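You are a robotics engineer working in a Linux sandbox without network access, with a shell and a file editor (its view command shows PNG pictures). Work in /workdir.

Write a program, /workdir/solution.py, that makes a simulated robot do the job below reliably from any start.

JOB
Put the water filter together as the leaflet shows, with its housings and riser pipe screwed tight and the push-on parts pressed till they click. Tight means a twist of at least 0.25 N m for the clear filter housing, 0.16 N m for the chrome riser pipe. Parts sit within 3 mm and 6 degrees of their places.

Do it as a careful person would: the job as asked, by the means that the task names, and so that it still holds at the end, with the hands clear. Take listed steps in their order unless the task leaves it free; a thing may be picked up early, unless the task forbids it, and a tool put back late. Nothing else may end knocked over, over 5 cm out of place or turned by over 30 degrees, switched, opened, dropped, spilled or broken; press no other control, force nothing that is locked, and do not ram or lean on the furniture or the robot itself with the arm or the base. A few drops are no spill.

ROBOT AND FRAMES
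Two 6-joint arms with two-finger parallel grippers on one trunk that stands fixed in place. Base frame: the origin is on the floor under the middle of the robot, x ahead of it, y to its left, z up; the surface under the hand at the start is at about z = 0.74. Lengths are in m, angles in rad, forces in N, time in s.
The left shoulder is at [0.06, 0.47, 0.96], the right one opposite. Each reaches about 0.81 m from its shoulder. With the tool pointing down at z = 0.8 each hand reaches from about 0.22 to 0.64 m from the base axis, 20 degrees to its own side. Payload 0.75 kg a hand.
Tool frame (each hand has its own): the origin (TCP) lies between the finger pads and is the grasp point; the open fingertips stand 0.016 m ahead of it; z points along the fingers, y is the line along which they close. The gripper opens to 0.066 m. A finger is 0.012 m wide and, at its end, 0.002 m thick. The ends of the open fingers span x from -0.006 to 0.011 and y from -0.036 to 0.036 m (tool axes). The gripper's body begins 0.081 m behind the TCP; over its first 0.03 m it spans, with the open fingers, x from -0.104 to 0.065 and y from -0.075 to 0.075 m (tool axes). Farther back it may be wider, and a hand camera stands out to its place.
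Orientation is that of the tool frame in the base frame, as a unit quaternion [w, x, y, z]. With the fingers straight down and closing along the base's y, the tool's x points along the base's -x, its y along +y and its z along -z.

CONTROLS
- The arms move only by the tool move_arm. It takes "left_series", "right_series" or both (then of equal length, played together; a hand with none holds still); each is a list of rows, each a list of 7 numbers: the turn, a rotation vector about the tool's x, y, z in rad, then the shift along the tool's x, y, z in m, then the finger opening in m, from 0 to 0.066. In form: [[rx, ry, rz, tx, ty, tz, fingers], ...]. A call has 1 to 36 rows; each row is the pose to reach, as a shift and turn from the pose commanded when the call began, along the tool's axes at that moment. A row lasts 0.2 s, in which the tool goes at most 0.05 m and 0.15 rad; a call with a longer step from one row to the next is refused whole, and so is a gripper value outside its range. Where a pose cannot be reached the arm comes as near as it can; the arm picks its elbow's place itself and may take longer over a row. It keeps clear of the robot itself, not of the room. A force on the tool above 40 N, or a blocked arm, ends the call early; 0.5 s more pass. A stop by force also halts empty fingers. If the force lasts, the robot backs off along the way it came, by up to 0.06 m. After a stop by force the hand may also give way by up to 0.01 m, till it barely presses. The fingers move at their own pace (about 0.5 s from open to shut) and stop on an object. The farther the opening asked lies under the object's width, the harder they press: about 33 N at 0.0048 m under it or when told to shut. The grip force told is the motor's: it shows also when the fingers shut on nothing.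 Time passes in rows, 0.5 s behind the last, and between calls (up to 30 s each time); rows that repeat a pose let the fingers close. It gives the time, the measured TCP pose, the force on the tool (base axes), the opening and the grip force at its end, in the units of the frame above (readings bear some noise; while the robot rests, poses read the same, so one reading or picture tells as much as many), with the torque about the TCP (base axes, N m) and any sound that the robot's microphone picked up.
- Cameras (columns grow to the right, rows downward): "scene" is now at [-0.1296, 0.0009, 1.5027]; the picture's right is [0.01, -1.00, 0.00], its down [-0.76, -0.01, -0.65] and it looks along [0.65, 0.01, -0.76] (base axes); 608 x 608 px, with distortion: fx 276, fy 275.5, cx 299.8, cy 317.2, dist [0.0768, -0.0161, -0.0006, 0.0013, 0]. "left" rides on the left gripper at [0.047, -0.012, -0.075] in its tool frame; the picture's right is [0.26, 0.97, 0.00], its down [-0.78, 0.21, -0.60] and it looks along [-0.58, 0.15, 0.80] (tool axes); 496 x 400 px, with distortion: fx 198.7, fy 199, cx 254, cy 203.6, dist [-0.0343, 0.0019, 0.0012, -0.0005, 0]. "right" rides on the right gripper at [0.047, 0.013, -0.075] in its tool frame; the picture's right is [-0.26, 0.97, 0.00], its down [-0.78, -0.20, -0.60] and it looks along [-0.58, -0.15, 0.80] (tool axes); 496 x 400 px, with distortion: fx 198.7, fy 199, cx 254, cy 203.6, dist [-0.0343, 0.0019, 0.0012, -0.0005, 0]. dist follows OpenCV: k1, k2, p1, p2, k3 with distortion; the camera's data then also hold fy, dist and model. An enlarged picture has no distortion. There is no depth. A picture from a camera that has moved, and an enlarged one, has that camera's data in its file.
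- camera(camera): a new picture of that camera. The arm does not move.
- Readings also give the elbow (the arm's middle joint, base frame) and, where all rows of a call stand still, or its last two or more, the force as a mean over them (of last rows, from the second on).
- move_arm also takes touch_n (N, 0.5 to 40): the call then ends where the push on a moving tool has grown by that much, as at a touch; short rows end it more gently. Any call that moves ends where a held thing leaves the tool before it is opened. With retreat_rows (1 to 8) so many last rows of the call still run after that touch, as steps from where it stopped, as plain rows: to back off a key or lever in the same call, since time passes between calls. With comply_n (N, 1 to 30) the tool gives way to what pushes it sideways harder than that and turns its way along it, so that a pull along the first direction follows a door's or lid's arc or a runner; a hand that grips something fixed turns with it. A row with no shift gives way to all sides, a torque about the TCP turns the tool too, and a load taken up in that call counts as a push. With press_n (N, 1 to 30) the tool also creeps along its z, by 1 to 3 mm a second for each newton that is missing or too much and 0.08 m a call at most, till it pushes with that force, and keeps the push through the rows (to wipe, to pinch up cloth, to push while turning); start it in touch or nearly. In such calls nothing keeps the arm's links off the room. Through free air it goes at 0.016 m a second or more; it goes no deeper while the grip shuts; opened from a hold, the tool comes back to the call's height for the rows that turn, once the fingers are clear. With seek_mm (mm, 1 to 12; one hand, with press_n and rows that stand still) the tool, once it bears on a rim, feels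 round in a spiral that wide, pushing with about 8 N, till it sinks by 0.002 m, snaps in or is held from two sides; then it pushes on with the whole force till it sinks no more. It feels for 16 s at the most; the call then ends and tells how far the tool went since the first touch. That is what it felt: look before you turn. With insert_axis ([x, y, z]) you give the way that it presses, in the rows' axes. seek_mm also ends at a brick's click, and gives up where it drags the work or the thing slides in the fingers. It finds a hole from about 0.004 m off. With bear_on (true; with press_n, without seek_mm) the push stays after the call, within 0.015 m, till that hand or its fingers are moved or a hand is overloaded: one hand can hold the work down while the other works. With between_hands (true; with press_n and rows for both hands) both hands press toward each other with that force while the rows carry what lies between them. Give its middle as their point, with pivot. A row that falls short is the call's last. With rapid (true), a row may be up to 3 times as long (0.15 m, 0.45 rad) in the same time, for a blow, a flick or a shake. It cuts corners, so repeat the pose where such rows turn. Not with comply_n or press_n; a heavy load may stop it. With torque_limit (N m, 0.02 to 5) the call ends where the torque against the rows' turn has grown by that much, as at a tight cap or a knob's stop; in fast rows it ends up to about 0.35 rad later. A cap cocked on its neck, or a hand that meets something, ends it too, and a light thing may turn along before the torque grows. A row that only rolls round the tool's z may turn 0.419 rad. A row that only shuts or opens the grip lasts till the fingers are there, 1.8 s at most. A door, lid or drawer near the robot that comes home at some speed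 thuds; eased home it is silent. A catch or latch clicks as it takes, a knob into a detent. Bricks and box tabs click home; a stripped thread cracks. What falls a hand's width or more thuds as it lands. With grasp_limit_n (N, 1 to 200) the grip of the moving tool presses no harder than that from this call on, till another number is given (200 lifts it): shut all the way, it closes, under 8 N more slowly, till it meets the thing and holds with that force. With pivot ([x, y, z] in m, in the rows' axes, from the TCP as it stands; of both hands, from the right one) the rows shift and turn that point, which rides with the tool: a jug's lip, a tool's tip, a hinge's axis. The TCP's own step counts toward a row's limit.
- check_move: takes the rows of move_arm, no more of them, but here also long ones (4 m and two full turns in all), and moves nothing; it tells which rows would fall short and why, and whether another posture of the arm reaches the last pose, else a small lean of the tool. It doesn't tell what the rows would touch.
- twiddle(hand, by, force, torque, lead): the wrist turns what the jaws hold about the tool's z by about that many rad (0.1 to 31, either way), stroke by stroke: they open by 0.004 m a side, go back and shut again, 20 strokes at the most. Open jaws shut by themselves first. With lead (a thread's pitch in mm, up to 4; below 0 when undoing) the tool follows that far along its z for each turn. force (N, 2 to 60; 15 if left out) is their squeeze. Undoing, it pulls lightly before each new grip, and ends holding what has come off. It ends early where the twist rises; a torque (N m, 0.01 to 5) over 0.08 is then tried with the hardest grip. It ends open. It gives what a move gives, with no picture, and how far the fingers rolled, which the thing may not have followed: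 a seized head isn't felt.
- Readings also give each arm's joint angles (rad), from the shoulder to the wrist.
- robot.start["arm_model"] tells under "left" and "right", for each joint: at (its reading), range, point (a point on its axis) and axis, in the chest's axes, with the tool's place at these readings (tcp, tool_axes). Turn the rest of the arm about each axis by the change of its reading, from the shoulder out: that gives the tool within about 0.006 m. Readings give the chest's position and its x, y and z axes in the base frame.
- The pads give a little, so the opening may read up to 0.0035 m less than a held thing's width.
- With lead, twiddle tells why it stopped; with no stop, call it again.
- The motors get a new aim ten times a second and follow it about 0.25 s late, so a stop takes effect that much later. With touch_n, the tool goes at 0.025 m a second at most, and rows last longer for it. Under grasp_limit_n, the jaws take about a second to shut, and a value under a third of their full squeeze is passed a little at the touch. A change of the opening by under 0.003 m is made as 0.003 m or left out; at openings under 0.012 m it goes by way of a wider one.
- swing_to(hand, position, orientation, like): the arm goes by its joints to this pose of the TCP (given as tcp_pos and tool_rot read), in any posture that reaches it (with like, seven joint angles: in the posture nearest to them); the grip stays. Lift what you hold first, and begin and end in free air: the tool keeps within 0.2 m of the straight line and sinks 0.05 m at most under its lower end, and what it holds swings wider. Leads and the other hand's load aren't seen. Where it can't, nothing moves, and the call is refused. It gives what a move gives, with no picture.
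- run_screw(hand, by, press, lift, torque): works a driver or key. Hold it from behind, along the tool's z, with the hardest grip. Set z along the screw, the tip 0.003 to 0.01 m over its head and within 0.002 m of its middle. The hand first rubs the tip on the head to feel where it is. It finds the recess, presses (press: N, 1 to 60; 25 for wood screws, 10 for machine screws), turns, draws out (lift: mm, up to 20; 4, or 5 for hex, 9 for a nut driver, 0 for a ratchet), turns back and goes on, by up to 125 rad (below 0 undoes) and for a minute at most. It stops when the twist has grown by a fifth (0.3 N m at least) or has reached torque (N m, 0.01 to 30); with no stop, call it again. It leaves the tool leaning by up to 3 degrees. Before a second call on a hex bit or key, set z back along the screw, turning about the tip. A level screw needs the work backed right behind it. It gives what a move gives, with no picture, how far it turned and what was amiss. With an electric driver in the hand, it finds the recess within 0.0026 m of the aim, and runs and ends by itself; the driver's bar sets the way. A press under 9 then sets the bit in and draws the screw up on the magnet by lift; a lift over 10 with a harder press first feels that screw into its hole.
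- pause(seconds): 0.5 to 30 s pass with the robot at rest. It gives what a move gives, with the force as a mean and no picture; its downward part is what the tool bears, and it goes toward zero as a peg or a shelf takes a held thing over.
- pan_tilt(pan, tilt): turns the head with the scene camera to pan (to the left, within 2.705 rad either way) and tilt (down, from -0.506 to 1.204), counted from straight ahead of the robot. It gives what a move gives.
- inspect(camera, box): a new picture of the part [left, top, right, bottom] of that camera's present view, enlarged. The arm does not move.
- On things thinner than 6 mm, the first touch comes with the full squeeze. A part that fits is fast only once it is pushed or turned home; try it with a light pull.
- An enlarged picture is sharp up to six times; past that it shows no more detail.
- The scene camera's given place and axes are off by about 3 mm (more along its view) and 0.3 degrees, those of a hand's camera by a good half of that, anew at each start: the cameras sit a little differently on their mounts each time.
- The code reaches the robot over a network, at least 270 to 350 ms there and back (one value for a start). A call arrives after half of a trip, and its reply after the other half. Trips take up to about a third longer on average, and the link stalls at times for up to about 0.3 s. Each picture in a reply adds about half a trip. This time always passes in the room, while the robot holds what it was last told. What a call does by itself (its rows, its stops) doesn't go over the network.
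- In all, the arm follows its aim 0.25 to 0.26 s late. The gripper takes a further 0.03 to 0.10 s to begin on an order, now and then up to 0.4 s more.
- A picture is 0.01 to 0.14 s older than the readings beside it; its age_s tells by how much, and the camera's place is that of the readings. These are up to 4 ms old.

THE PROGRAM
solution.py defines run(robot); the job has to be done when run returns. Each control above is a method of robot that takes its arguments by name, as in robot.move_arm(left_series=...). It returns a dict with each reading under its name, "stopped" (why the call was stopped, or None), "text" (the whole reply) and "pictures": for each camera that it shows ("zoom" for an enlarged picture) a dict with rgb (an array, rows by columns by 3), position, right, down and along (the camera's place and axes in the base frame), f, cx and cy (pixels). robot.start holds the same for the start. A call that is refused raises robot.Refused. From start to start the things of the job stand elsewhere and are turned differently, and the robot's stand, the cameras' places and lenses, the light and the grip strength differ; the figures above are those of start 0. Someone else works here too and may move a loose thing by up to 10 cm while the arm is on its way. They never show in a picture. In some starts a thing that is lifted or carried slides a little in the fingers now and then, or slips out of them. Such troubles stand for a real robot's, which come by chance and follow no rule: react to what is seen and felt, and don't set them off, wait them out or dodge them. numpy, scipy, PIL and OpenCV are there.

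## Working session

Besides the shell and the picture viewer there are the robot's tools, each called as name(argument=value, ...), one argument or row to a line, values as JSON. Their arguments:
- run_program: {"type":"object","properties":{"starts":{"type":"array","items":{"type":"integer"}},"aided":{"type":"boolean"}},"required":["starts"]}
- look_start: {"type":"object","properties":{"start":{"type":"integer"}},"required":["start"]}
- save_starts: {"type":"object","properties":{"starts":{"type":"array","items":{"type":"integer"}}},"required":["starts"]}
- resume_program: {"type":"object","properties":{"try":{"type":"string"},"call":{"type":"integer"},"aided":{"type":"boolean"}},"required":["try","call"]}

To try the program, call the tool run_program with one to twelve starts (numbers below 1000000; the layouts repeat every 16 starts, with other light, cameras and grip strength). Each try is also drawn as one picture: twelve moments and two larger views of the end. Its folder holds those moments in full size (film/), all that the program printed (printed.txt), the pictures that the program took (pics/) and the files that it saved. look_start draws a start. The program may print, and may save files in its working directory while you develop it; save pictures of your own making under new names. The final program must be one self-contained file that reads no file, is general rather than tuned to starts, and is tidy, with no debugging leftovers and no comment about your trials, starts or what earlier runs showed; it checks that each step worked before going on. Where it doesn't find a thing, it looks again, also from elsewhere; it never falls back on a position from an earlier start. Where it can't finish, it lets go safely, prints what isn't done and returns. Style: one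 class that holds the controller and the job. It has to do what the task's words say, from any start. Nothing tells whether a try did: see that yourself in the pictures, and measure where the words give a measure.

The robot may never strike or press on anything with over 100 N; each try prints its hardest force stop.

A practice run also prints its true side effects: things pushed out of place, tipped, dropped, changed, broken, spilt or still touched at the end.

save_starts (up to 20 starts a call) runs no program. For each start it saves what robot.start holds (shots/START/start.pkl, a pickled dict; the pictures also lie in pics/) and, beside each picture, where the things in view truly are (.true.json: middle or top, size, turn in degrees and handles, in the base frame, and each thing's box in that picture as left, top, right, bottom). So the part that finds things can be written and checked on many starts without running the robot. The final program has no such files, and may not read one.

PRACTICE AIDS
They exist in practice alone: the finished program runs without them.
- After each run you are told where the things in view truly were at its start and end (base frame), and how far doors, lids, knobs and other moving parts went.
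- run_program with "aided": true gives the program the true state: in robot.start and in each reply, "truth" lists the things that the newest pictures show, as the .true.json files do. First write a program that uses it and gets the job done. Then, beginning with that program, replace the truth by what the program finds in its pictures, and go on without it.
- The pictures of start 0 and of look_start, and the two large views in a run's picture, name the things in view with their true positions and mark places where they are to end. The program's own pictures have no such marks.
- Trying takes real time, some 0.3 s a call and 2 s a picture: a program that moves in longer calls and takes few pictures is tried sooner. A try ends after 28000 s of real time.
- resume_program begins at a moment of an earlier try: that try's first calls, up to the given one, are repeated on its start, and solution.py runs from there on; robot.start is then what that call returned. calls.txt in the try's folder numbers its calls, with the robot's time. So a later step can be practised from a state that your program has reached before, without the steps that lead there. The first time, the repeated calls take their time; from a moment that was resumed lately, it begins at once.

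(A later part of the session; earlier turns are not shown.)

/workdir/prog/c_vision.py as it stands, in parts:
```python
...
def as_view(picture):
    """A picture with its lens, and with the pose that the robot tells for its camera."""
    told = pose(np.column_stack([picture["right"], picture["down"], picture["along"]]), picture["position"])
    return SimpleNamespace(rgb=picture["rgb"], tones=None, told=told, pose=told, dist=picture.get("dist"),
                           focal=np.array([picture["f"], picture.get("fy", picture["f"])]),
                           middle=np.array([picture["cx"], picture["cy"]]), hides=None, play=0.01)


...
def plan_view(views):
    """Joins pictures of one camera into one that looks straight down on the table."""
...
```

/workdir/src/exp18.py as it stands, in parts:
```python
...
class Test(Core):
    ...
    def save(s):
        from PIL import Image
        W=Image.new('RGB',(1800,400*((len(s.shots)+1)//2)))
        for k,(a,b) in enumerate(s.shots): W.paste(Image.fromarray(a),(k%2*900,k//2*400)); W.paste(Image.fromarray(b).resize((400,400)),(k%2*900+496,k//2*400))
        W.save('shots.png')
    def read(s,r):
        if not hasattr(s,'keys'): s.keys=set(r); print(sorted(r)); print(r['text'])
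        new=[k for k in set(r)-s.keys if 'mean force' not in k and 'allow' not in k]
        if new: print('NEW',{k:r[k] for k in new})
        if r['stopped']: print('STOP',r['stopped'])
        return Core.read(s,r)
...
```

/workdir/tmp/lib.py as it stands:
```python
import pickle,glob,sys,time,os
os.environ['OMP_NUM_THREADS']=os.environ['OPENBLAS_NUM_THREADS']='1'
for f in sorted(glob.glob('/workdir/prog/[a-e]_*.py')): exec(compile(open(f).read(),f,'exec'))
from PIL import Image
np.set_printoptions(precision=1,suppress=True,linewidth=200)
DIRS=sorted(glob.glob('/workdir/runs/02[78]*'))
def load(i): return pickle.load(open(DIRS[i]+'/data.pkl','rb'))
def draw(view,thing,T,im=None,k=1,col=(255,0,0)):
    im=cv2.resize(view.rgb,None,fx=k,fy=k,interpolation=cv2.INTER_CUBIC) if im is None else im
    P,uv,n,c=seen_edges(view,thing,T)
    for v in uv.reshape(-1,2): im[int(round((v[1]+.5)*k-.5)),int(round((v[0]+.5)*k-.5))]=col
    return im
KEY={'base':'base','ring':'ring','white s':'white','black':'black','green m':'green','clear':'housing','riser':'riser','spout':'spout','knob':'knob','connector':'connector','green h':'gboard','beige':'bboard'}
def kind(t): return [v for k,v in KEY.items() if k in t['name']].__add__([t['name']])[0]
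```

```bash
cd /workdir && cat src/core.py
```

```text
import pickle,time
np.set_printoptions(precision=1,suppress=True,linewidth=190)
Z=np.array([0,0,1.])
def frames(h,q):
    s=SG[h]; R=rz(s*q[0]); ax=[np.array([0,0,s]),R[:,1],R[:,1]]; R=R@ry(q[1]); e=SH[h]+R@[0.06,0,0.3]
    R=R@ry(q[2]-np.pi/2); p=e+R@[.3,0,0]; ax+=[s*R[:,0]]; R=R@rx(s*q[3]); ax+=[R[:,1]]; R=R@ry(q[4]); ax+=[s*R[:,0]]
    return np.array(ax),np.array([SH[h],SH[h],e,p,p,p]),R@rx(s*q[5])@TOOL
def slack(h,q):
    ax,pt,R=frames(h,q); M=[(.8,pt[1]+.75*(pt[2]-pt[1]),1),(.75,pt[2]+.62*(pt[3]-pt[2]),2),(.85,pt[3]+R@[-.01,0,.085],5)]
    g=np.array([sum(ax[j]@np.cross(c-pt[j],-9.81*m*Z) for m,c,k in M if k>=j) for j in range(6)])
    return (np.array([0,4.2,0,0,0,0])-np.array([0,3.15,1.7,12,12,12])*g)/1000,(np.array([1.7,7.4,5,4,4.8,2.8])+np.array([0,.85,.6,0,0,0])*abs(g))/1000
def near(h,T,q):
    return min(ik(h,T),key=lambda a:abs(a-q).sum(),default=None)
def at(x=0,y=0,z=0): return pose(np.eye(3),[x,y,z])
def base_shape():
    boss=[(0,31),(21.3,31),(21.3,42),(19,43.8),(17.16,43.8),(17.16,32),(4.96,32),(4.96,46),(3,48),(0,48)]
    Ls=[lathe(boss,(4,7),at(k*.078)) for k in (-1,0,1)]
    Ls.append(lathe([(0,31),(9.9,31),(9.9,44),(6.5,44),(4.42,42.2),(4.42,33),(0,33)],(4,),at(-.136)))
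    Ls.append(lathe([(0,31),(5.1,31),(5.1,40),(3.5,41.7),(0,41.7)],(),at(.138)))
    return dict(lathes=Ls,slab=np.array([158,45.22,32.1,7.7])/1000)
class Core:
    def __init__(s,robot):
        s.robot=robot; s.r=robot.start; s.q={h:qest(h,s.r) for h in SG}; s.cmd={h:fk(h,s.q[h]) for h in SG}; s.op={h:min(.066,s.r[h+'_opening']) for h in SG}
        s.mount={h:inv(s.cmd[h])@campose(s.r['pictures'][h]) for h in SG}; s.bias={h:np.zeros(6) for h in SG}
        s.slot={'scene':3,'left':9,'right':21}
        sig=np.r_[1,1,1,[.005]*3,.003,.003,.005,[.012,.008,.012,.015,.03,.015,.003,.003,.003,.0015,.0015,.002]*2]
        s.x=np.zeros(33); s.x[[13,25]]=.025; s.P=np.diag(sig**2); s.shape=base_shape()
    def off(s,h,x=None): return (s.x if x is None else x)[s.slot[h]:][:6]
    def tcp(s,h): return fk(h,s.q[h]+s.off(h))
    def base(s,x=None): x=s.x if x is None else x; return pose(rz(x[2]),[x[0],x[1],.74])
    def cam(s,p,x=None):
        x=s.x if x is None else x; h=p['name']; k=s.slot[h]
        if h=='scene': return p['rig']@delta(x[k:k+6])@p['lens']
        return fk(h,p['q']+x[k:k+6])@s.mount[h]@delta(x[k+6:k+12])@p['lens']
    def picture(s,name,box=None):
        r=s.robot.camera(camera=name); p=r['pictures'][name]; s.truth=r.get('truth'); p.update(name=name,rig=campose(p),lens=np.eye(4))
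        if name!='scene':
            p['q']=near(name,p['rig']@inv(s.mount[name]),s.q[name]); s.q[name]=p['q']
            dark=(cv2.blur(p['rgb'].max(2),(3,3))<75).astype(np.uint8); n,lab=cv2.connectedComponents(dark)
            p['mask']=cv2.dilate(np.isin(lab,[k for k in (lab[330,5],lab[395,480],lab[395,30]) if k]).astype(np.uint8),np.ones((9,9)))>0
        return p
    def zoom(s,p,X,size):
        c=apply(inv(s.cam(p)),X); u=proj(p,c); r=max(size/2*p['f']/np.linalg.norm(c),40)
        z=s.robot.inspect(camera=p['name'],box=[int(max(0,u[0]-r)),int(max(0,u[1]-r)),int(u[0]+r),int(u[1]+r)])['pictures']['zoom']
        z.update(name=p['name'],rig=p['rig'],lens=pose(p['rig'][:3,:3].T@campose(z)[:3,:3],[0,0,0]),q=p.get('q')); return z
    def sight(s,p,reach=30):
        def pred(x): return inv(s.cam(p,x))@s.base(x)
        sig=np.array([.04]*3+[.007]*3) if p['name']!='scene' else np.array([.01]*3+[.006]*3)
        C,sc,n,cov=locate(p,pred(s.x),s.shape,reach,sig)
        if n<40 or sc<.3*n: print('no sight',sc,n); return False
        def err(x): D=C@inv(pred(x)); return np.r_[rvec(D[:3,:3]),D[:3,3]]
        R=cov*9+np.diag([.001]*3+[.0002]*3)**2; x=s.x.copy(); e0=err(x)
        for it in range(2):
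            e=err(x); H=np.array([(e-err(x+d*1e-6))/1e-6 for d in np.eye(len(x))]).T; S=H@s.P@H.T+R; K=s.P@H.T@np.linalg.inv(S); v=e+H@(x-s.x); x=s.x+K@v
        s.x=x; s.P=s.P-K@S@K.T; s.P=(s.P+s.P.T)/2
        print('sight',p['name'],'%.2f'%(sc/n),n,'chi %.1f'%(v@np.linalg.solve(S,v)),'e',e0*1e3,'base',s.x[:2]*1e3,'%.2f'%np.degrees(s.x[2]))
        return True
    def read(s,r):
        s.r=r; s.q={h:qest(h,r) for h in SG}; return r
    def swing(s,h,T,like=None):
        q=min(ik(h,T),key=lambda q:abs(q[3])) if like is None else near(h,T,like)
        q=q-s.off(h); q=q+slack(h,q)[0]; U=fk(h,q)
        s.read(s.robot.swing_to(hand=h,position=[float(v) for v in U[:3,3]],orientation=quat(U[:3,:3]),like=q7(q))); s.cmd[h]=U
    def send(s,h,Q,**kw):
        k=3 if kw.get('rapid') else 1; q=near(h,s.cmd[h],Q[0]); A=s.cmd[h]; P=[]
        for n in Q:
            D=inv(A)@fk(h,n); m=int(max(np.linalg.norm(D[:3,3])/.046,np.linalg.norm(rvec(D[:3,:3]))/.14)/k)+1
            P+=[fk(h,q+(n-q)*j/m) for j in range(1,m+1)]; q=n; A=P[-1]
        for k in range(0,len(P),36):
            rows=[[float(v) for v in (*rvec(D[:3,:3]),*D[:3,3],s.op[h])] for D in inv(s.cmd[h])@np.array(P[k:k+36])]
            s.read(s.robot.move_arm(**{h+'_series':rows},**kw)); s.cmd[h]=P[k:k+36][-1]
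            if s.r['stopped'] or 'press_n' in kw: s.cmd[h]=fk(h,s.q[h]); break
        return s.r
    def follow(s,h,path,op=None,hold=0,learn=True,**kw):
        q=s.q[h]; Q=[]; c,w=slack(h,q); qc=near(h,s.cmd[h],q); side=np.clip((qc-q-c-s.bias[h])/w,-1,1)
        for T in path:
            n=near(h,T,q+s.off(h))-s.off(h); side=np.clip(side+(n-q)/.0006,-1,1); q=n; c,w=slack(h,q); Q.append(q+c+s.bias[h]+side*w)
        if op is not None: s.op[h]=op
        s.send(h,Q+Q[-1:]*hold,**kw)
        if learn and not s.r['stopped']: s.bias[h]=np.clip(s.bias[h]+.4*(q-s.q[h]),-.008,.008)
        return s.r
    def line(s,A,B,step=.02,turn=.1):
        v=rvec(B[:3,:3]@A[:3,:3].T); d=B[:3,3]-A[:3,3]; n=int(max(2,np.ceil(np.linalg.norm(d)/step),np.ceil(np.linalg.norm(v)/turn)))
        return [pose(rmat(v*k/n)@A[:3,:3],A[:3,3]+d*k/n) for k in range(1,n+1)]
    def move(s,h,T,step=.02,**kw): return s.follow(h,s.line(s.tcp(h),T,step),**kw)
    def settle(s,h,T,tol=.0005,tries=4):
        for k in range(tries):
            if np.linalg.norm(s.tcp(h)[:3,3]-T[:3,3])<tol: break
            s.move(h,T)
    def grip(s,h,op,**kw):
        s.op[h]=op; return s.send(h,[near(h,s.cmd[h],s.q[h])],**kw)
    def note(s):
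        return ' | '.join(l for l in s.r['text'].split('\n') if not l.startswith(('left_','right_','chest','head pan','time_s')) and 'joints allow' not in l)
    def show(s,h,tag='',T=None):
        r=s.r; U=s.tcp(h)
        print(tag,'t',r['time_s'],'pos',U[:3,3]*1e3,*(() if T is None else ('err',(U[:3,3]-T[:3,3])*1e3,np.degrees(rvec(U[:3,:3]@T[:3,:3].T)))),'F',r[h+'_ft_force'],'M',r[h+'_moment'],'op',r[h+'_opening'],r[h+'_grip_force'],s.note())
    def find(s,name): return [t for t in s.truth if name in t['name']]
    def tell(s,name,cam='scene'):
        s.picture(cam); print('  truth',[(t['centre'],t['yaw'],t['tilt']) for t in s.find(name)])
    def park(s,h): s.swing(h,pose(tool(0,0),[0.25,-SG[h]*0.6,1.1]))
    def begin(s,hands=('left','right')):
        for h in SG: s.park(h)
        p=s.picture('scene'); s.first=s.truth; t=s.find('base')[0]; s.x[:3]=[*t['centre'][:2],np.radians(t['yaw'])]; s.P[:3,:3]=np.eye(3)*.01**2
        s.sight(s.zoom(p,s.base()[:3,3],.36))
        for h in hands:
            B=s.base()[:3,3]+.04*Z; hd=np.arctan2(*(B-SH[h])[1::-1]); poses=[]
            for roll,dh,tilt in ((0,0,.3),(1.5,.6,.6),(-1.5,-.6,.6),(2.7,0,.9)):
                R=tool(hd+dh,tilt,roll); M=s.mount[h]
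                for dist in (.2,.24,.28,.32):
                    T=pose(R,B-R@(M[:3,3]+M[:3,:3]@unit(np.array([0,-.5,1]))*dist))
                    if T[2,3]>.88 and any(abs(q[3])<1.8 and q[2]>.6 for q in ik(h,T)): poses.append(T); break
            for T in poses: s.swing(h,T); s.sight(s.picture(h))
            s.park(h)
            print(h,'cal',s.x[s.slot[h]:][:12]*1e3,'sd',np.sqrt(np.diag(s.P))[s.slot[h]:][:12]*1e3)
```

```bash
cd /workdir && cat src/t1.py tmp/cal.py
```

```text
K=np.array([72,255,380,100,130,10])
class Test(Core):
    def where(s,name,X=None,look=True):
        if look: s.picture('scene')
        L=s.find(name); b=[t for t in s.first if 'base' in t['name']][0]
        C=[np.array(t['centre'])+np.r_[s.x[:2]-b['centre'][:2],0] for t in L]
        if not C: print('not seen',name); return X
        k=0 if X is None else int(np.argmin([np.linalg.norm(c-X) for c in C])); s.tilt=(L[k]['tilt'],L[k]['yaw']); return C[k]
    def head(s,h,P): return np.arctan2(*(P-SH[h])[1::-1])
    def snap(s,h,X,size=.12):
        p=s.picture(h); t=s.truth; z=s.zoom(s.picture('scene'),X,size); s.truth=s.truth+[a for a in t if a['name'] not in [b['name'] for b in s.truth]]; s.shots.append((p['rgb'],z['rgb']))
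    def rel(s,name,X,tag=''):
        C=s.where(name,X,False); print('   ',tag,name,'rel',(C-X)*1e3,s.tilt)
    def pick(s,h,T,op,wide=.066,**kw):
        s.swing(h,at(z=.1)@T); s.move(h,at(z=.02)@T,op=wide); s.settle(h,at(z=.02)@T,.001); s.move(h,T); s.grip(h,op,**kw); s.show(h,'grip',T)
    def press(s,h,T,f,n=4,hold=2):
        q=near(h,T,s.q[h]+s.off(h))-s.off(h); c,w=slack(h,q); J=jac(h,q); side=np.clip(np.linalg.solve(J,[0,0,-1,0,0,0])*3,-1,1)
        qc=q+c+s.bias[h]+side*w+J[:3].T@(-f*Z)/K; q0=near(h,s.cmd[h],q)
        return s.send(h,[q0+(qc-q0)*min(k/n,1) for k in range(1,n+hold+1)])
    def save(s):
        from PIL import Image
        W=Image.new('RGB',(1800,400*((len(s.shots)+1)//2)))
        for k,(a,b) in enumerate(s.shots): W.paste(Image.fromarray(a),(k%2*900,k//2*400)); W.paste(Image.fromarray(b).resize((400,400)),(k%2*900+496,k//2*400))
        W.save('shots.png')
    def read(s,r):
        if not hasattr(s,'keys'): s.keys=set(r); print(sorted(r)); print(r['text'])
        new=[k for k in set(r)-s.keys if 'mean force' not in k and 'allow' not in k]
        if new: print('NEW',{k:r[k] for k in new})
        if r['stopped']: print('STOP',r['stopped'])
        return Core.read(s,r)
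    def ring(s,X,S,h='left'):
        X=s.where('ring',X); R=tool(s.head(h,X),.35); T=pose(R,X+R[:,1]*.0245-R@[.008,0,.016]-.002*Z)
        s.pick(h,T,0,.02); G=inv(T)@at(*X); s.move(h,at(z=.05)@T)
        D=rz(s.head(h,S)-s.head(h,X)); U=pose(D,S+.048*Z)@inv(G)
        s.swing(h,at(z=.12)@U); s.move(h,at(z=.012)@U); s.settle(h,at(z=.012)@U,.001); s.move(h,U); s.grip(h,.012); s.move(h,at(z=.12)@U)
    def cart(s,name,S,h='right'):
        X=s.where(name); R=tool(s.head(h,X),.6); T=pose(R,X+.025*Z)
        s.pick(h,T,0,.05); G=inv(s.tcp(h))@at(*(X-.04*Z)); s.move(h,at(z=.13)@T)
        U=pose(rz(s.head(h,S)-s.head(h,X)),S+.03*Z)@inv(G); s.move(h,at(z=.12)@U); s.move(h,at(z=.028)@U); s.settle(h,at(z=.028)@U)
        s.move(h,U,step=.004,learn=False); s.show(h,'down',U); s.press(h,U,20); s.show(h,'f20',U); s.press(h,s.tcp(h),0)
        s.move(h,at(z=.008)@U,learn=False); s.show(h,'pull',U); s.picture(h); s.rel(name,S+.07*Z,'pulled'); s.press(h,U,20); s.show(h,'f20',U); s.press(h,s.tcp(h),0)
        s.grip(h,.05); s.move(h,at(z=.1)@U)
    def follow(s,h,path,op=None,hold=0,learn=True,**kw):
        b=s.bias[h].copy(); r=Core.follow(s,h,path,op,hold,learn,**kw); e=s.tcp(h)[:3,3]-path[-1][:3,3]
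        if np.linalg.norm(e)>.003 or s.note():
            print('  follow',len(path),'err',e*1e3,'dq',(s.q[h]+s.off(h)-near(h,path[-1],s.q[h]))*1e3,'c-q',(near(h,s.cmd[h],s.q[h])-s.q[h])*1e3,'bias',b*1e3,'q',np.round(s.q[h],2).tolist(),'F',r[h+'_ft_force'],s.note())
        return r
    def strokes(s,h,A,tilt,zg,half,n,op,shut=0,pitch=.0025,name='clear',z0=.0755,lim=.45,**kw):
        "A: axis foot; turn about the vertical, clockwise from above"
        hd=s.head(h,A); P=lambda a,z: pose(tool(hd+a,tilt),A+z*Z)
        for k in range(n):
            s.grip(h,op); a0=np.arctan2(*s.tcp(h)[[1,0],1])-np.pi/2-hd; a0=(a0+np.pi)%(2*np.pi)-np.pi
            s.follow(h,[P(a,zg) for a in np.linspace(a0,half,max(2,int(abs(half-a0)/.12)+1))[1:]]); s.settle(h,P(half,zg),.001,2)
            s.grip(h,shut,**kw); m0=s.r[h+'_moment']; N=int(2*half/.12)+1
            s.follow(h,[P(half-2*half*j/N,zg-pitch*half/np.pi*j/N) for j in range(1,N+1)],learn=False,torque_limit=lim)
            r=s.r; s.show(h,'stroke%d'%k,P(-half,zg)); print('      m0',m0,'c-q',(near(h,s.cmd[h],s.q[h])-s.q[h])*1e3); s.picture(h); s.rel(name,A+z0*Z)
            if r['stopped']: break
    def look(s,h,X,hd,tilt,dist=.2):
        R=tool(hd,tilt); M=s.mount[h]; s.swing(h,pose(R,X-R@(M[:3,3]+M[:3,:3]@unit(np.array([0,-.5,1]))*dist)))
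    def both(s,tag,X,size=.13):
        ps=[]
        for c in ('scene','left','right'):
            p=s.picture(c); t=s.truth; z=s.zoom(p,X,size); ps.append((p,z,s.cam(p),s.cam(z)))
            if c=='scene': tr=t
            else: tr=tr+[a for a in t if a['name'] not in [b['name'] for b in tr]]
        s.truth=tr; s.data.append((tag,ps,tr,s.base(),{h:s.tcp(h) for h in SG},dict(s.op)))
        s.shots.append((ps[2][0]['rgb'],ps[0][1]['rgb'])); s.shots.append((ps[1][0]['rgb'],ps[1][1]['rgb']))
    def lying(s,C,yaw,tilt,half):
        R=rz(np.radians(yaw))@ry(np.radians(tilt)); return pose(R,C-R[:,2]*half)
    def grasp(s,z,beta,roll,tip=0):
        R=tool(0,beta,roll); return pose(R,z*Z-R@[.003,0,tip])
    def take(s,h,T,wide):
        s.swing(h,at(z=.12)@T); s.move(h,at(z=.025)@T,op=wide); s.settle(h,at(z=.025)@T,.001); s.move(h,T,step=.01); s.grip(h,0); s.show(h,'grip',T)
    def insert(s,h,name,P,G,W,c,zs,fs,wide=.035,hover=.022):
        "P part pose, G grasp, W seated pose, c centre in part frame"
        s.take(h,P@G,wide); T=s.tcp(h); G=inv(P)@T; s.move(h,at(z=.18)@T); s.swing(h,at(z=.08)@W@G); s.move(h,at(z=hover)@W@G); s.settle(h,at(z=hover)@W@G)
        C=apply(W,np.array(c)); s.both(name,C); s.rel(name,C+hover*Z,'hover')
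        e=s.where(name,None,False)-C; W=at(-e[0],-e[1],0)@W; s.settle(h,at(z=hover)@W@G)
        for z in zs: s.move(h,at(z=z)@W@G,step=.004,learn=False); s.show(h,'down',W@G); s.picture('left'); s.rel(name,C)
        for f in fs:
            U=s.tcp(h); s.press(h,at(z=U[2,3]-(W@G)[2,3])@W@G,f); s.show(h,'f%d'%f,W@G); s.picture('left'); s.rel(name,C)
        s.press(h,s.tcp(h),0); s.grip(h,wide); s.move(h,s.tcp(h)@at(z=-.05)); s.both(name+'2',C); s.rel(name,C,'released'); s.move(h,at(z=.08)@s.tcp(h))
    def swing(s,h,T,like=None):
        q0=near(h,s.cmd[h],s.q[h]); q=min(ik(h,T),key=lambda q:abs(q[3]))-s.off(h); q=q+slack(h,q)[0]; u=np.linspace(0,1,200); P=[fk(h,q0+(q-q0)*k) for k in u]
        d=np.r_[0,np.cumsum([max(np.linalg.norm(a[:3,3]-b[:3,3])/.04,np.linalg.norm(rvec(a[:3,:3].T@b[:3,:3]))/.13) for a,b in zip(P,P[1:])])]
        Q=[q0+(q-q0)*k for k in np.interp(np.linspace(0,d[-1],int(d[-1])+2),d,u)[1:]]
        for k in range(0,len(Q),36): s.send(h,Q[k:k+36])
        if abs(s.q[h]-q).max()>.06: print('swing off',np.round(q,2).tolist(),np.round(s.q[h],2).tolist(),s.note())
    def sync(s,h):
        q=s.q[h]+slack(h,s.q[h])[0]; U=fk(h,q); t=s.r['time_s']; s.read(s.robot.swing_to(hand=h,position=[float(v) for v in U[:3,3]],orientation=quat(U[:3,:3]),like=q7(q))); s.cmd[h]=U; print('sync took',s.r['time_s']-t,(s.q[h]-q)*1e3)
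    def tq(s,h): return 'tau6 %.2f'%((near(h,s.cmd[h],s.q[h])-s.q[h])[5]*10*SG[h])+' m6 %.2f'%-(s.tcp(h)[:3,2]@s.r[h+'_moment'])+' roll %.1f'%np.degrees(np.arctan2(*s.tcp(h)[[1,0],1]))
    def twist(s,h,T,tau):
        q=near(h,T,s.q[h]+s.off(h))-s.off(h); c,w=slack(h,q); J=jac(h,q); side=np.clip(np.linalg.solve(J,[0,0,0,0,0,-1])*3,-1,1)
        qc=q+c+s.bias[h]+side*w+J[3:].T@(-tau*Z)/K; q0=near(h,s.cmd[h],q)
        return s.send(h,[q0+(qc-q0)*min(k/3,1) for k in range(1,5)])
def run(robot):
    import sys,traceback
    if robot.start['time_s']>0:
        st=pickle.load(open('/workdir/tmp/state6.pkl','rb')); robot.start.setdefault('pictures',{})
        for h in SG: robot.start['pictures'][h]=robot.camera(camera=h)['pictures'][h]
    s=Test(robot)
    if robot.start['time_s']>0: s.x,s.P,s.first,s.mount=st
    s.shots=[]; s.data=[]; sys.stdout=open('log.txt','w',buffering=1)
    try: test(s,robot)
    except Exception: print(traceback.format_exc()[-900:])
    if s.shots: s.save()
    pickle.dump(s.data,open('data.pkl','wb')); pickle.dump((s.x,s.P,s.first,s.mount),open('state.pkl','wb'))
exec(open('/workdir/tmp/lib.py').read())
SLOT={'scene':3,'left':9,'right':21}
def run(i,show=True,noise=0):
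    D=load(i); x=np.zeros(33); x[[13,25]]=.005
    P=np.diag(np.r_[.01,.01,.03,[.005]*3,.003,.003,.005,[.025,.01,.012,.045,.045,.045,.003,.003,.003,.0015,.0015,.002]*2]**2)
    t=[t for t in D['truth'] if kind(t)=='base'][0]; x[:3]=*t['centre'][:2],np.radians(t['yaw'])
    base=lambda x: at(x[0],x[1],TABLE)@rz(x[2])
    def cam(v,x):
        k=SLOT[v.name]
        if v.name=='scene': return rig@nudge(x[k:k+6])@inv(rig)@v.told
        return forward(v.name,v.q+x[k:k+6])@D['mount'][v.name]@nudge(x[k+6:k+12])
    V=plan_view([as_view(p) for p in [D['scene']]+D['tiles']]); V.name='scene'; rig=as_view(D['scene']).told; views=[('base',V,None,None)]
    for name,p,T,side in D['views']:
        v=as_view(p); v.name=p['name']; v.q=p['q']; views.append((name,v,T,side))
    out=[]; log=[]
    for name,v,T,side in views:
        if name!='base' or (v.name!='scene' and v.q[4]<.2): continue
        if v.name!='scene': k=SLOT[v.name]; P[k:k+6,k:k+6]+=np.eye(6)*noise**2
        v.pose=cam(v,x); B=base(x); c=apply(B,BASE.centre)
        if v.name!='scene': v.hides=blocker(v.pose[:3,3],relief([]),[(links(v.name,v.q+x[SLOT[v.name]:][:6]),.066)],[])
        H=np.array([size_of(about(-c,v.pose@inv(cam(v,x+d))@base(x+d)@inv(B)))/1e-6 for d in np.eye(33)*1e-6]).T; S0=H@P@H.T
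        prior=4*S0+np.diag([.005]*3+[.001]*3)**2; ax=v.pose[:3,2]; sd=np.sqrt(np.linalg.eigvalsh(prior[3:,3:]).max()); sr=np.sqrt(ax@prior[:3,:3]@ax)
        poses=[B]+[about(c,nudge(d))@B for d in np.random.default_rng(0).multivariate_normal(np.zeros(6),1.5*S0,int(min(40,sr**2*4000)))]
        r=max((fit([v],BASE,B,prior,U,[sh]) for _,U,sh in search(v,BASE,poses,1.2*sd*scale_at(v,c),2)[:3]),key=lambda r:r.quality)
        R=r.cov*4+np.diag([.001]*3+[.0002]*3)**2; S=S0+R; K=P@H.T@inv(S); chi=r.offset@inv(S)@r.offset
        log.append('%.2f/%.0f'%(r.quality,chi))
        if r.quality>.25: x=x+K@r.offset; P=P-K@S@K.T; out.append((v,r.pose,R,c))
    res=[]
    for v,Bm,R,c in out:
        e=size_of(about(-c,cam(v,x)@inv(v.pose)@Bm@inv(base(x)))); res.append(norm(e[3:])*1e3)
    if show: print(i,' '.join(log),'| post mm',np.array(res)); print('     L',x[9:15]*1e3,'R',x[21:27]*1e3,'gauge',(x[:2]-t['centre'][:2])*1e3)
    for name,v,T,side in views: v.pose=cam(v,x); v.arm=None if v.name=='scene' else links(v.name,v.q+x[SLOT[v.name]:][:6])
    return D,views,x,base(x),out
if __name__=='__main__':
    for i in map(int,sys.argv[1:]): run(i)
```

```bash
cd /workdir && time python tmp/sv.py 0 4
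```

```text
0 leaf 1.98 base 1.68(8,5,18;1) gboa 1.34(1,4,4;0) bboa 1.69(4,-3,2;0) ring 1.87(3,3,-1;3) ring 1.80(2,6,-1;3) ring 1.83(3,6,-1;1) hous 1.49(1,3,0;4) hous 1.45(4,5,0;3) hous 1.36(0,5,0;4) knob 1.72(0,-3,3;90) conn 1.48(3,-2,-1;2) gree 1.72(4,-1,1;0) blac 1.57(3,-3,2;0) whit 1.42(4,-3,0;0) rise 1.11(5,-5,-2;0) spou 1.08(1,-3,-2;0) 5s
4 leaf 1.71 base 0.40(-6,431,16;99) gboa 1.17(-96,-433,3;0) bboa 1.67(9,-434,2;0) ring 2.14(13,-432,-8;0) ring 2.10(13,-431,-8;0) ring 2.01(13,-431,-8;0) hous 1.44(-11,-441,23;1) hous 1.68(6,-435,3;1) hous 1.12(5,-436,5;90) knob 1.99(4,-431,3;90) conn 1.64(8,-434,-2;1) gree 1.82(6,-433,0;1) blac 1.81(7,-433,-2;1) whit 1.57(7,-433,-2;1) rise 0.85(214,510,-10;3) spou 0.78(163,32,1;-89) 5s
real	0m13.817s
user	0m14.432s
sys	0m0.268s
```

View /workdir/tmp/sv4.png

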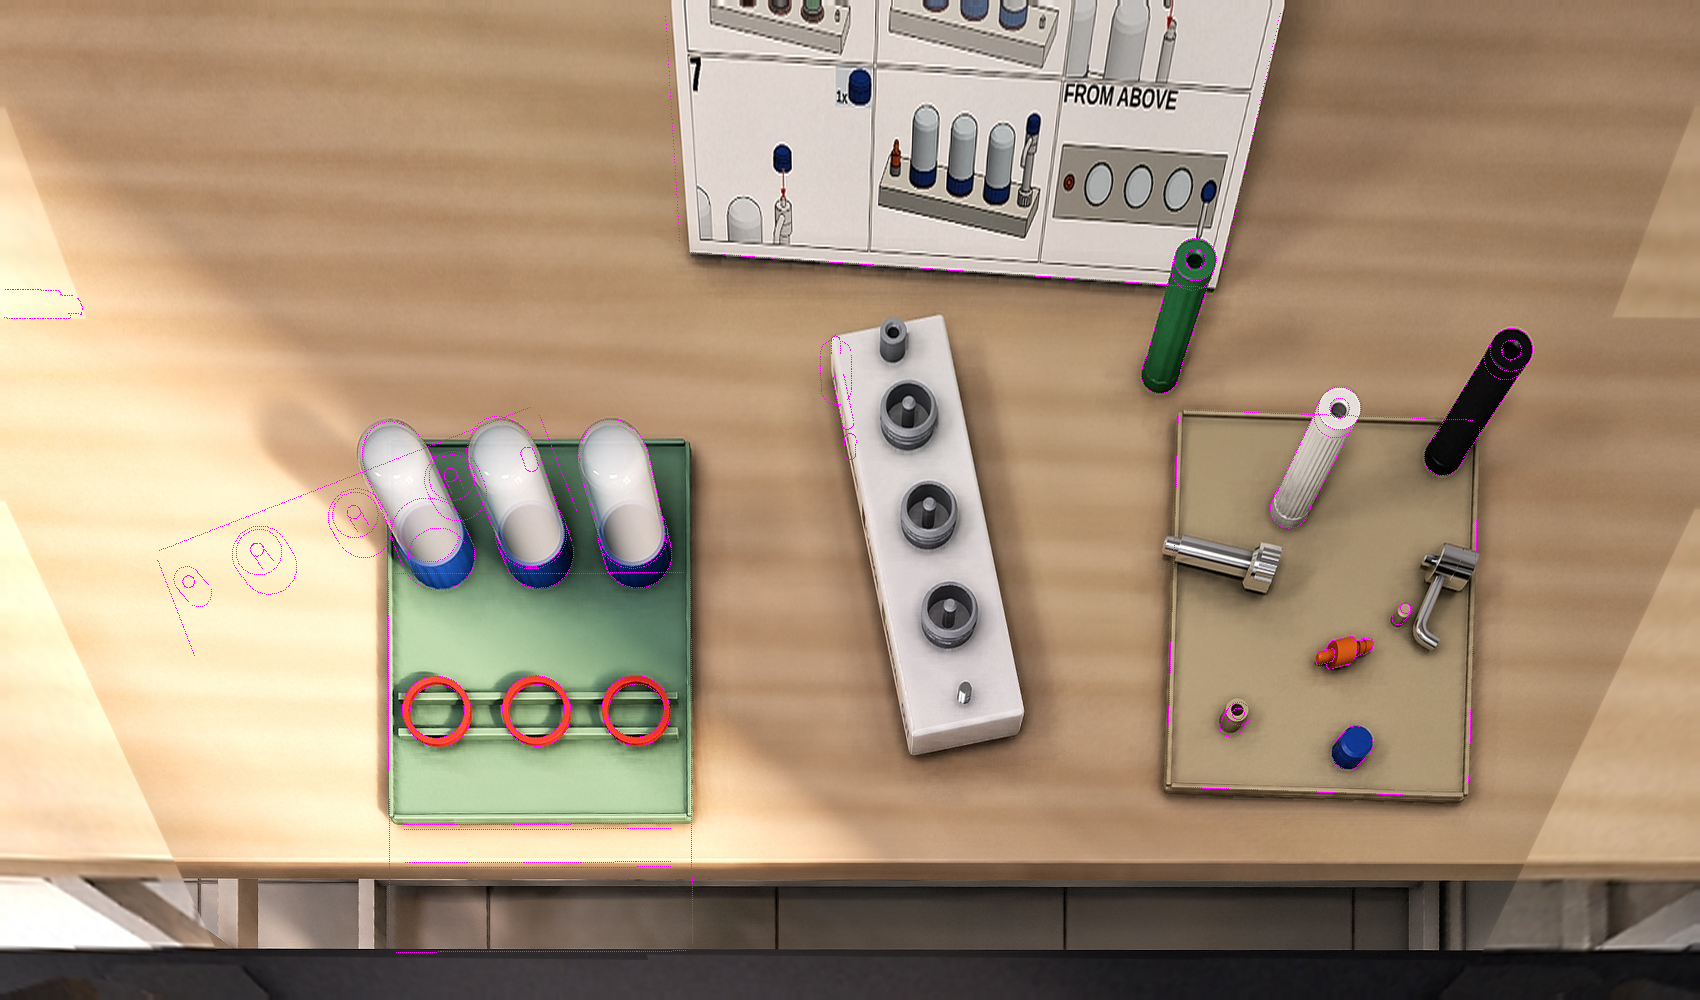

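```bash
cd /workdir && python - <<'E'
exec(open('/workdir/tmp/lib.py').read())
for i in range(16):
    D=load(i)
    L=[t for t in D['truth'] if 'leaf' in t['name'] or 'base' in t['name']]
    print(i,[(t['name'][:10],t['centre'],t.get('size'),t['yaw']) for t in L])
print(load(0)['truth'])
E
```

```text
0 [('white filt', [0.436, 0.074, 0.764], [0.316, 0.09, 0.048], -168.0)]
1 [('white filt', [0.467, -0.016, 0.764], [0.316, 0.09, 0.048], -135.0)]
2 [('white filt', [0.521, -0.017, 0.764], [0.316, 0.09, 0.048], -5.0)]
3 [('white filt', [0.57, -0.076, 0.764], [0.316, 0.09, 0.048], 25.0)]
4 [('white filt', [0.535, -0.057, 0.764], [0.316, 0.09, 0.048], -168.0)]
5 [('white filt', [0.533, 0.02, 0.764], [0.316, 0.09, 0.048], 172.0)]
6 [('white filt', [0.372, 0.029, 0.764], [0.316, 0.09, 0.048], -112.0)]
7 [('white filt', [0.488, 0.139, 0.764], [0.316, 0.09, 0.048], -174.0)]
8 [('white filt', [0.48, -0.066, 0.764], [0.316, 0.09, 0.048], 160.0)]
9 [('white filt', [0.447, -0.037, 0.764], [0.316, 0.09, 0.048], -23.0)]
10 [('white filt', [0.462, 0.039, 0.764], [0.316, 0.09, 0.048], 23.0)]
11 [('white filt', [0.475, 0.081, 0.764], [0.316, 0.09, 0.048], -134.0)]
12 [('white filt', [0.476, -0.03, 0.764], [0.316, 0.09, 0.048], 163.0)]
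13 [('white filt', [0.437, 0.008, 0.764], [0.316, 0.09, 0.048], 147.0)]
14 [('white filt', [0.441, -0.03, 0.764], [0.316, 0.09, 0.048], 170.0)]
15 [('white filt', [0.454, 0.082, 0.764], [0.316, 0.09, 0.048], 76.0)]
[{'name': 'white filter base', 'centre': [0.436, 0.074, 0.764], 'size': [0.316, 0.09, 0.048], 'yaw': -168.0, 'tilt': 0, 'foot_top_z': [0.74, 0.788]}, {'name': 'red seal ring', 'centre': [0.362, 0.417, 0.757], 'size': [0.053, 0.053, 0.004], 'yaw': 101.0, 'tilt': 0, 'foot_top_z': [0.755, 0.759]}, {'name': 'white sediment cartridge', 'centre': [0.511, -0.276, 0.788], 'size': [0.03, 0.03, 0.08], 'yaw': 48.0, 'tilt': 0, 'foot_top_z': [0.748, 0.828]}, {'name': 'red seal ring', 'centre': [0.377, 0.34, 0.757], 'size': [0.053, 0.053, 0.004], 'yaw': 101.0, 'tilt': 0, 'foot_top_z': [0.755, 0.759]}, {'name': 'black carbon cartridge', 'centre': [0.573, -0.324, 0.788], 'size': [0.03, 0.03, 0.08], 'yaw': 89.0, 'tilt': 0, 'foot_top_z': [0.748, 0.828]}, {'name': 'red seal ring', 'centre': [0.391, 0.264, 0.757], 'size': [0.053, 0.053, 0.004], 'yaw': 101.0, 'tilt': 0, 'foot_top_z': [0.755, 0.759]}, {'name': 'green mineral cartridge', 'centre': [0.632, -0.121, 0.78], 'size': [0.03, 0.03, 0.08], 'yaw': 44.0, 'tilt': 0, 'foot_top_z': [0.74, 0.82]}, {'name': 'clear filter housing', 'centre': [0.457, 0.421, 0.774], 'size': [0.054, 0.054, 0.091], 'yaw': -16.0, 'tilt': 91, 'foot_top_z': [0.736, 0.813]}, {'name': 'clear filter housing', 'centre': [0.505, 0.365, 0.793], 'size': [0.054, 0.054, 0.091], 'yaw': 101.0, 'tilt': 0, 'foot_top_z': [0.748, 0.839]}, {'name': 'clear filter housing', 'centre': [0.481, 0.295, 0.774], 'size': [0.054, 0.054, 0.091], 'yaw': 90.0, 'tilt': 91, 'foot_top_z': [0.74, 0.809]}, {'name': 'chrome riser pipe', 'centre': [0.441, -0.253, 0.759], 'size': [0.028, 0.028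, 0.088], 'yaw': -98.0, 'tilt': 96, 'foot_top_z': [0.738, 0.78]}, {'name': 'chrome swivel spout', 'centre': [0.388, -0.354, 0.757], 'size': [0.024, 0.072, 0.037], 'yaw': -108.0, 'tilt': 90, 'foot_top_z': [0.741, 0.773]}, {'name': 'blue tap knob', 'centre': [0.47, -0.336, 0.756], 'size': [0.026, 0.026, 0.016], 'yaw': 130.0, 'tilt': 0, 'foot_top_z': [0.748, 0.764]}, {'name': 'orange hose connector', 'centre': [0.49, -0.22, 0.757], 'size': [0.018, 0.018, 0.043], 'yaw': 30.0, 'tilt': 90, 'foot_top_z': [0.746, 0.767]}]
```

```bash
cd /workdir && cat > tmp/mont.py <<'E'
exec(open('/workdir/tmp/lib.py').read())
W=np.zeros((1000,1700,3),np.uint8)
for i in range(16):
    D=load(i); V=plan_view([as_view(p) for p in [D['scene']]+D['tiles']])
    W[i//4*250:i//4*250+250,i%4*425:i%4*425+425]=cv2.resize(V.rgb,(425,250),interpolation=cv2.INTER_AREA)
    if i==0: print([p['rgb'].shape for p in D['tiles']],D['tiles'][0]['f'])
Image.fromarray(W).save('tmp/m.png')
E
python tmp/mont.py; cat src/kin.py | sed -n 1,200p | grep -n "def qest" -A8; grep -n "def q7" -A3 src/kin.py; grep -n "def quat" -A3 src/kin.py; cat src/exp17b.py | head -50
```

```text
[(608, 608, 3), (608, 608, 3), (608, 608, 3), (608, 608, 3), (608, 608, 3), (608, 608, 3), (608, 608, 3)] 1184.2
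45:def qest(h,r):
46-    q=q6(r[h+'_joint angles']); T=fk(h,q); J=jac(h,q)
47-    e=np.r_[np.array(r[h+'_tcp_pos'])-T[:3,3],rvec(qmat(r[h+'_tool_rot'])@T[:3,:3].T)]
48-    w=np.array([1/.15]*3+[1/.8]*3)
49-    return q+np.linalg.lstsq(np.vstack([J*w[:,None],np.eye(6)/.8]),np.r_[e*w,np.zeros(6)],rcond=None)[0]
39:def q7(q): return [float(v) for v in (q[0],q[1],0,q[2],q[3],q[4],q[5])]
40-def jac(h,q):
41-    T=fk(h,q); J=np.zeros((6,6))
42-    for j in range(6):
9:def quat(R): x,y,z,w=Rot.from_matrix(R).as_quat(); return [w,x,y,z]
10-def qmat(q): return Rot.from_quat([q[1],q[2],q[3],q[0]]).as_matrix()
11-def rvec(R): return Rot.from_matrix(R).as_rotvec()
12-def rmat(v): return Rot.from_rotvec(v).as_matrix()
def test(s,robot):
        s.begin(('right',)); h='right'
        def base():
            s.picture('scene'); t=s.find('base')[0]; b=[t for t in s.first if 'base' in t['name']][0]
            return pose(rz(np.radians(t['yaw'])),[*(np.array(t['centre'][:2])+s.x[:2]-b['centre'][:2]),.74])
        def drag(x,c,ang,tilt,dh,F,up,wide):
            B=base(); H=apply(B,np.array([x,0,.036])); C=apply(B,np.array([c,0,0])); R=tool(s.head(h,H)+dh,tilt)
            T=pose(R,H-R@[.003,0,.016])+0; T[2,3]+=-.004+.005*np.sin(tilt); T[:3,3]+=.004*unit(R[:,2]*[1,1,0])
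            s.swing(h,at(z=.08)@T); s.move(h,at(z=.025)@T,op=wide); s.settle(h,at(z=.025)@T,.001); s.move(h,T); s.grip(h,0); s.show(h,'grip',T)
            n=int(abs(ang)/.15)+1
            for k in range(n):
                Q=[]
                for j in range(1,7):
                    U=pose(rz(ang*(k+j/6)/n),C)@at(*-C)@T; q=near(h,U,s.q[h]+s.off(h))-s.off(h); v=unit(np.cross(Z,U[:3,3]-C))*np.sign(ang); J=jac(h,q); cc,w=slack(h,q)
                    Q.append(q+cc+w*np.clip(np.linalg.solve(J,np.r_[v,0,0,0])*3,-1,1)+J[:3].T@(F*v+up*Z)/K*min(1,(k*6+j)/4))
                s.send(h,Q); s.show(h,'seg',U); print('   c-q',(Q[-1]-s.q[h])*1e3)
                if s.r['stopped']: s.sync(h); break
            s.move(h,s.tcp(h),learn=False); s.grip(h,.066); s.move(h,at(z=.08)@s.tcp(h)); s.park(h); D=inv(B)@base(); a=np.arctan2(D[1,0],D[0,0])
            print('turned',np.degrees(a),'about',np.linalg.solve(np.eye(2)-D[:2,:2],D[:2,3])*1e3)
        drag(-.136,.09,-.7,.3,.35,11,3,.04)
        drag(.078,-.11,-.3,.8,.1,14,3,.06)
        drag(-.078,.11,-.3,.6,.1,12,6,.06)
```

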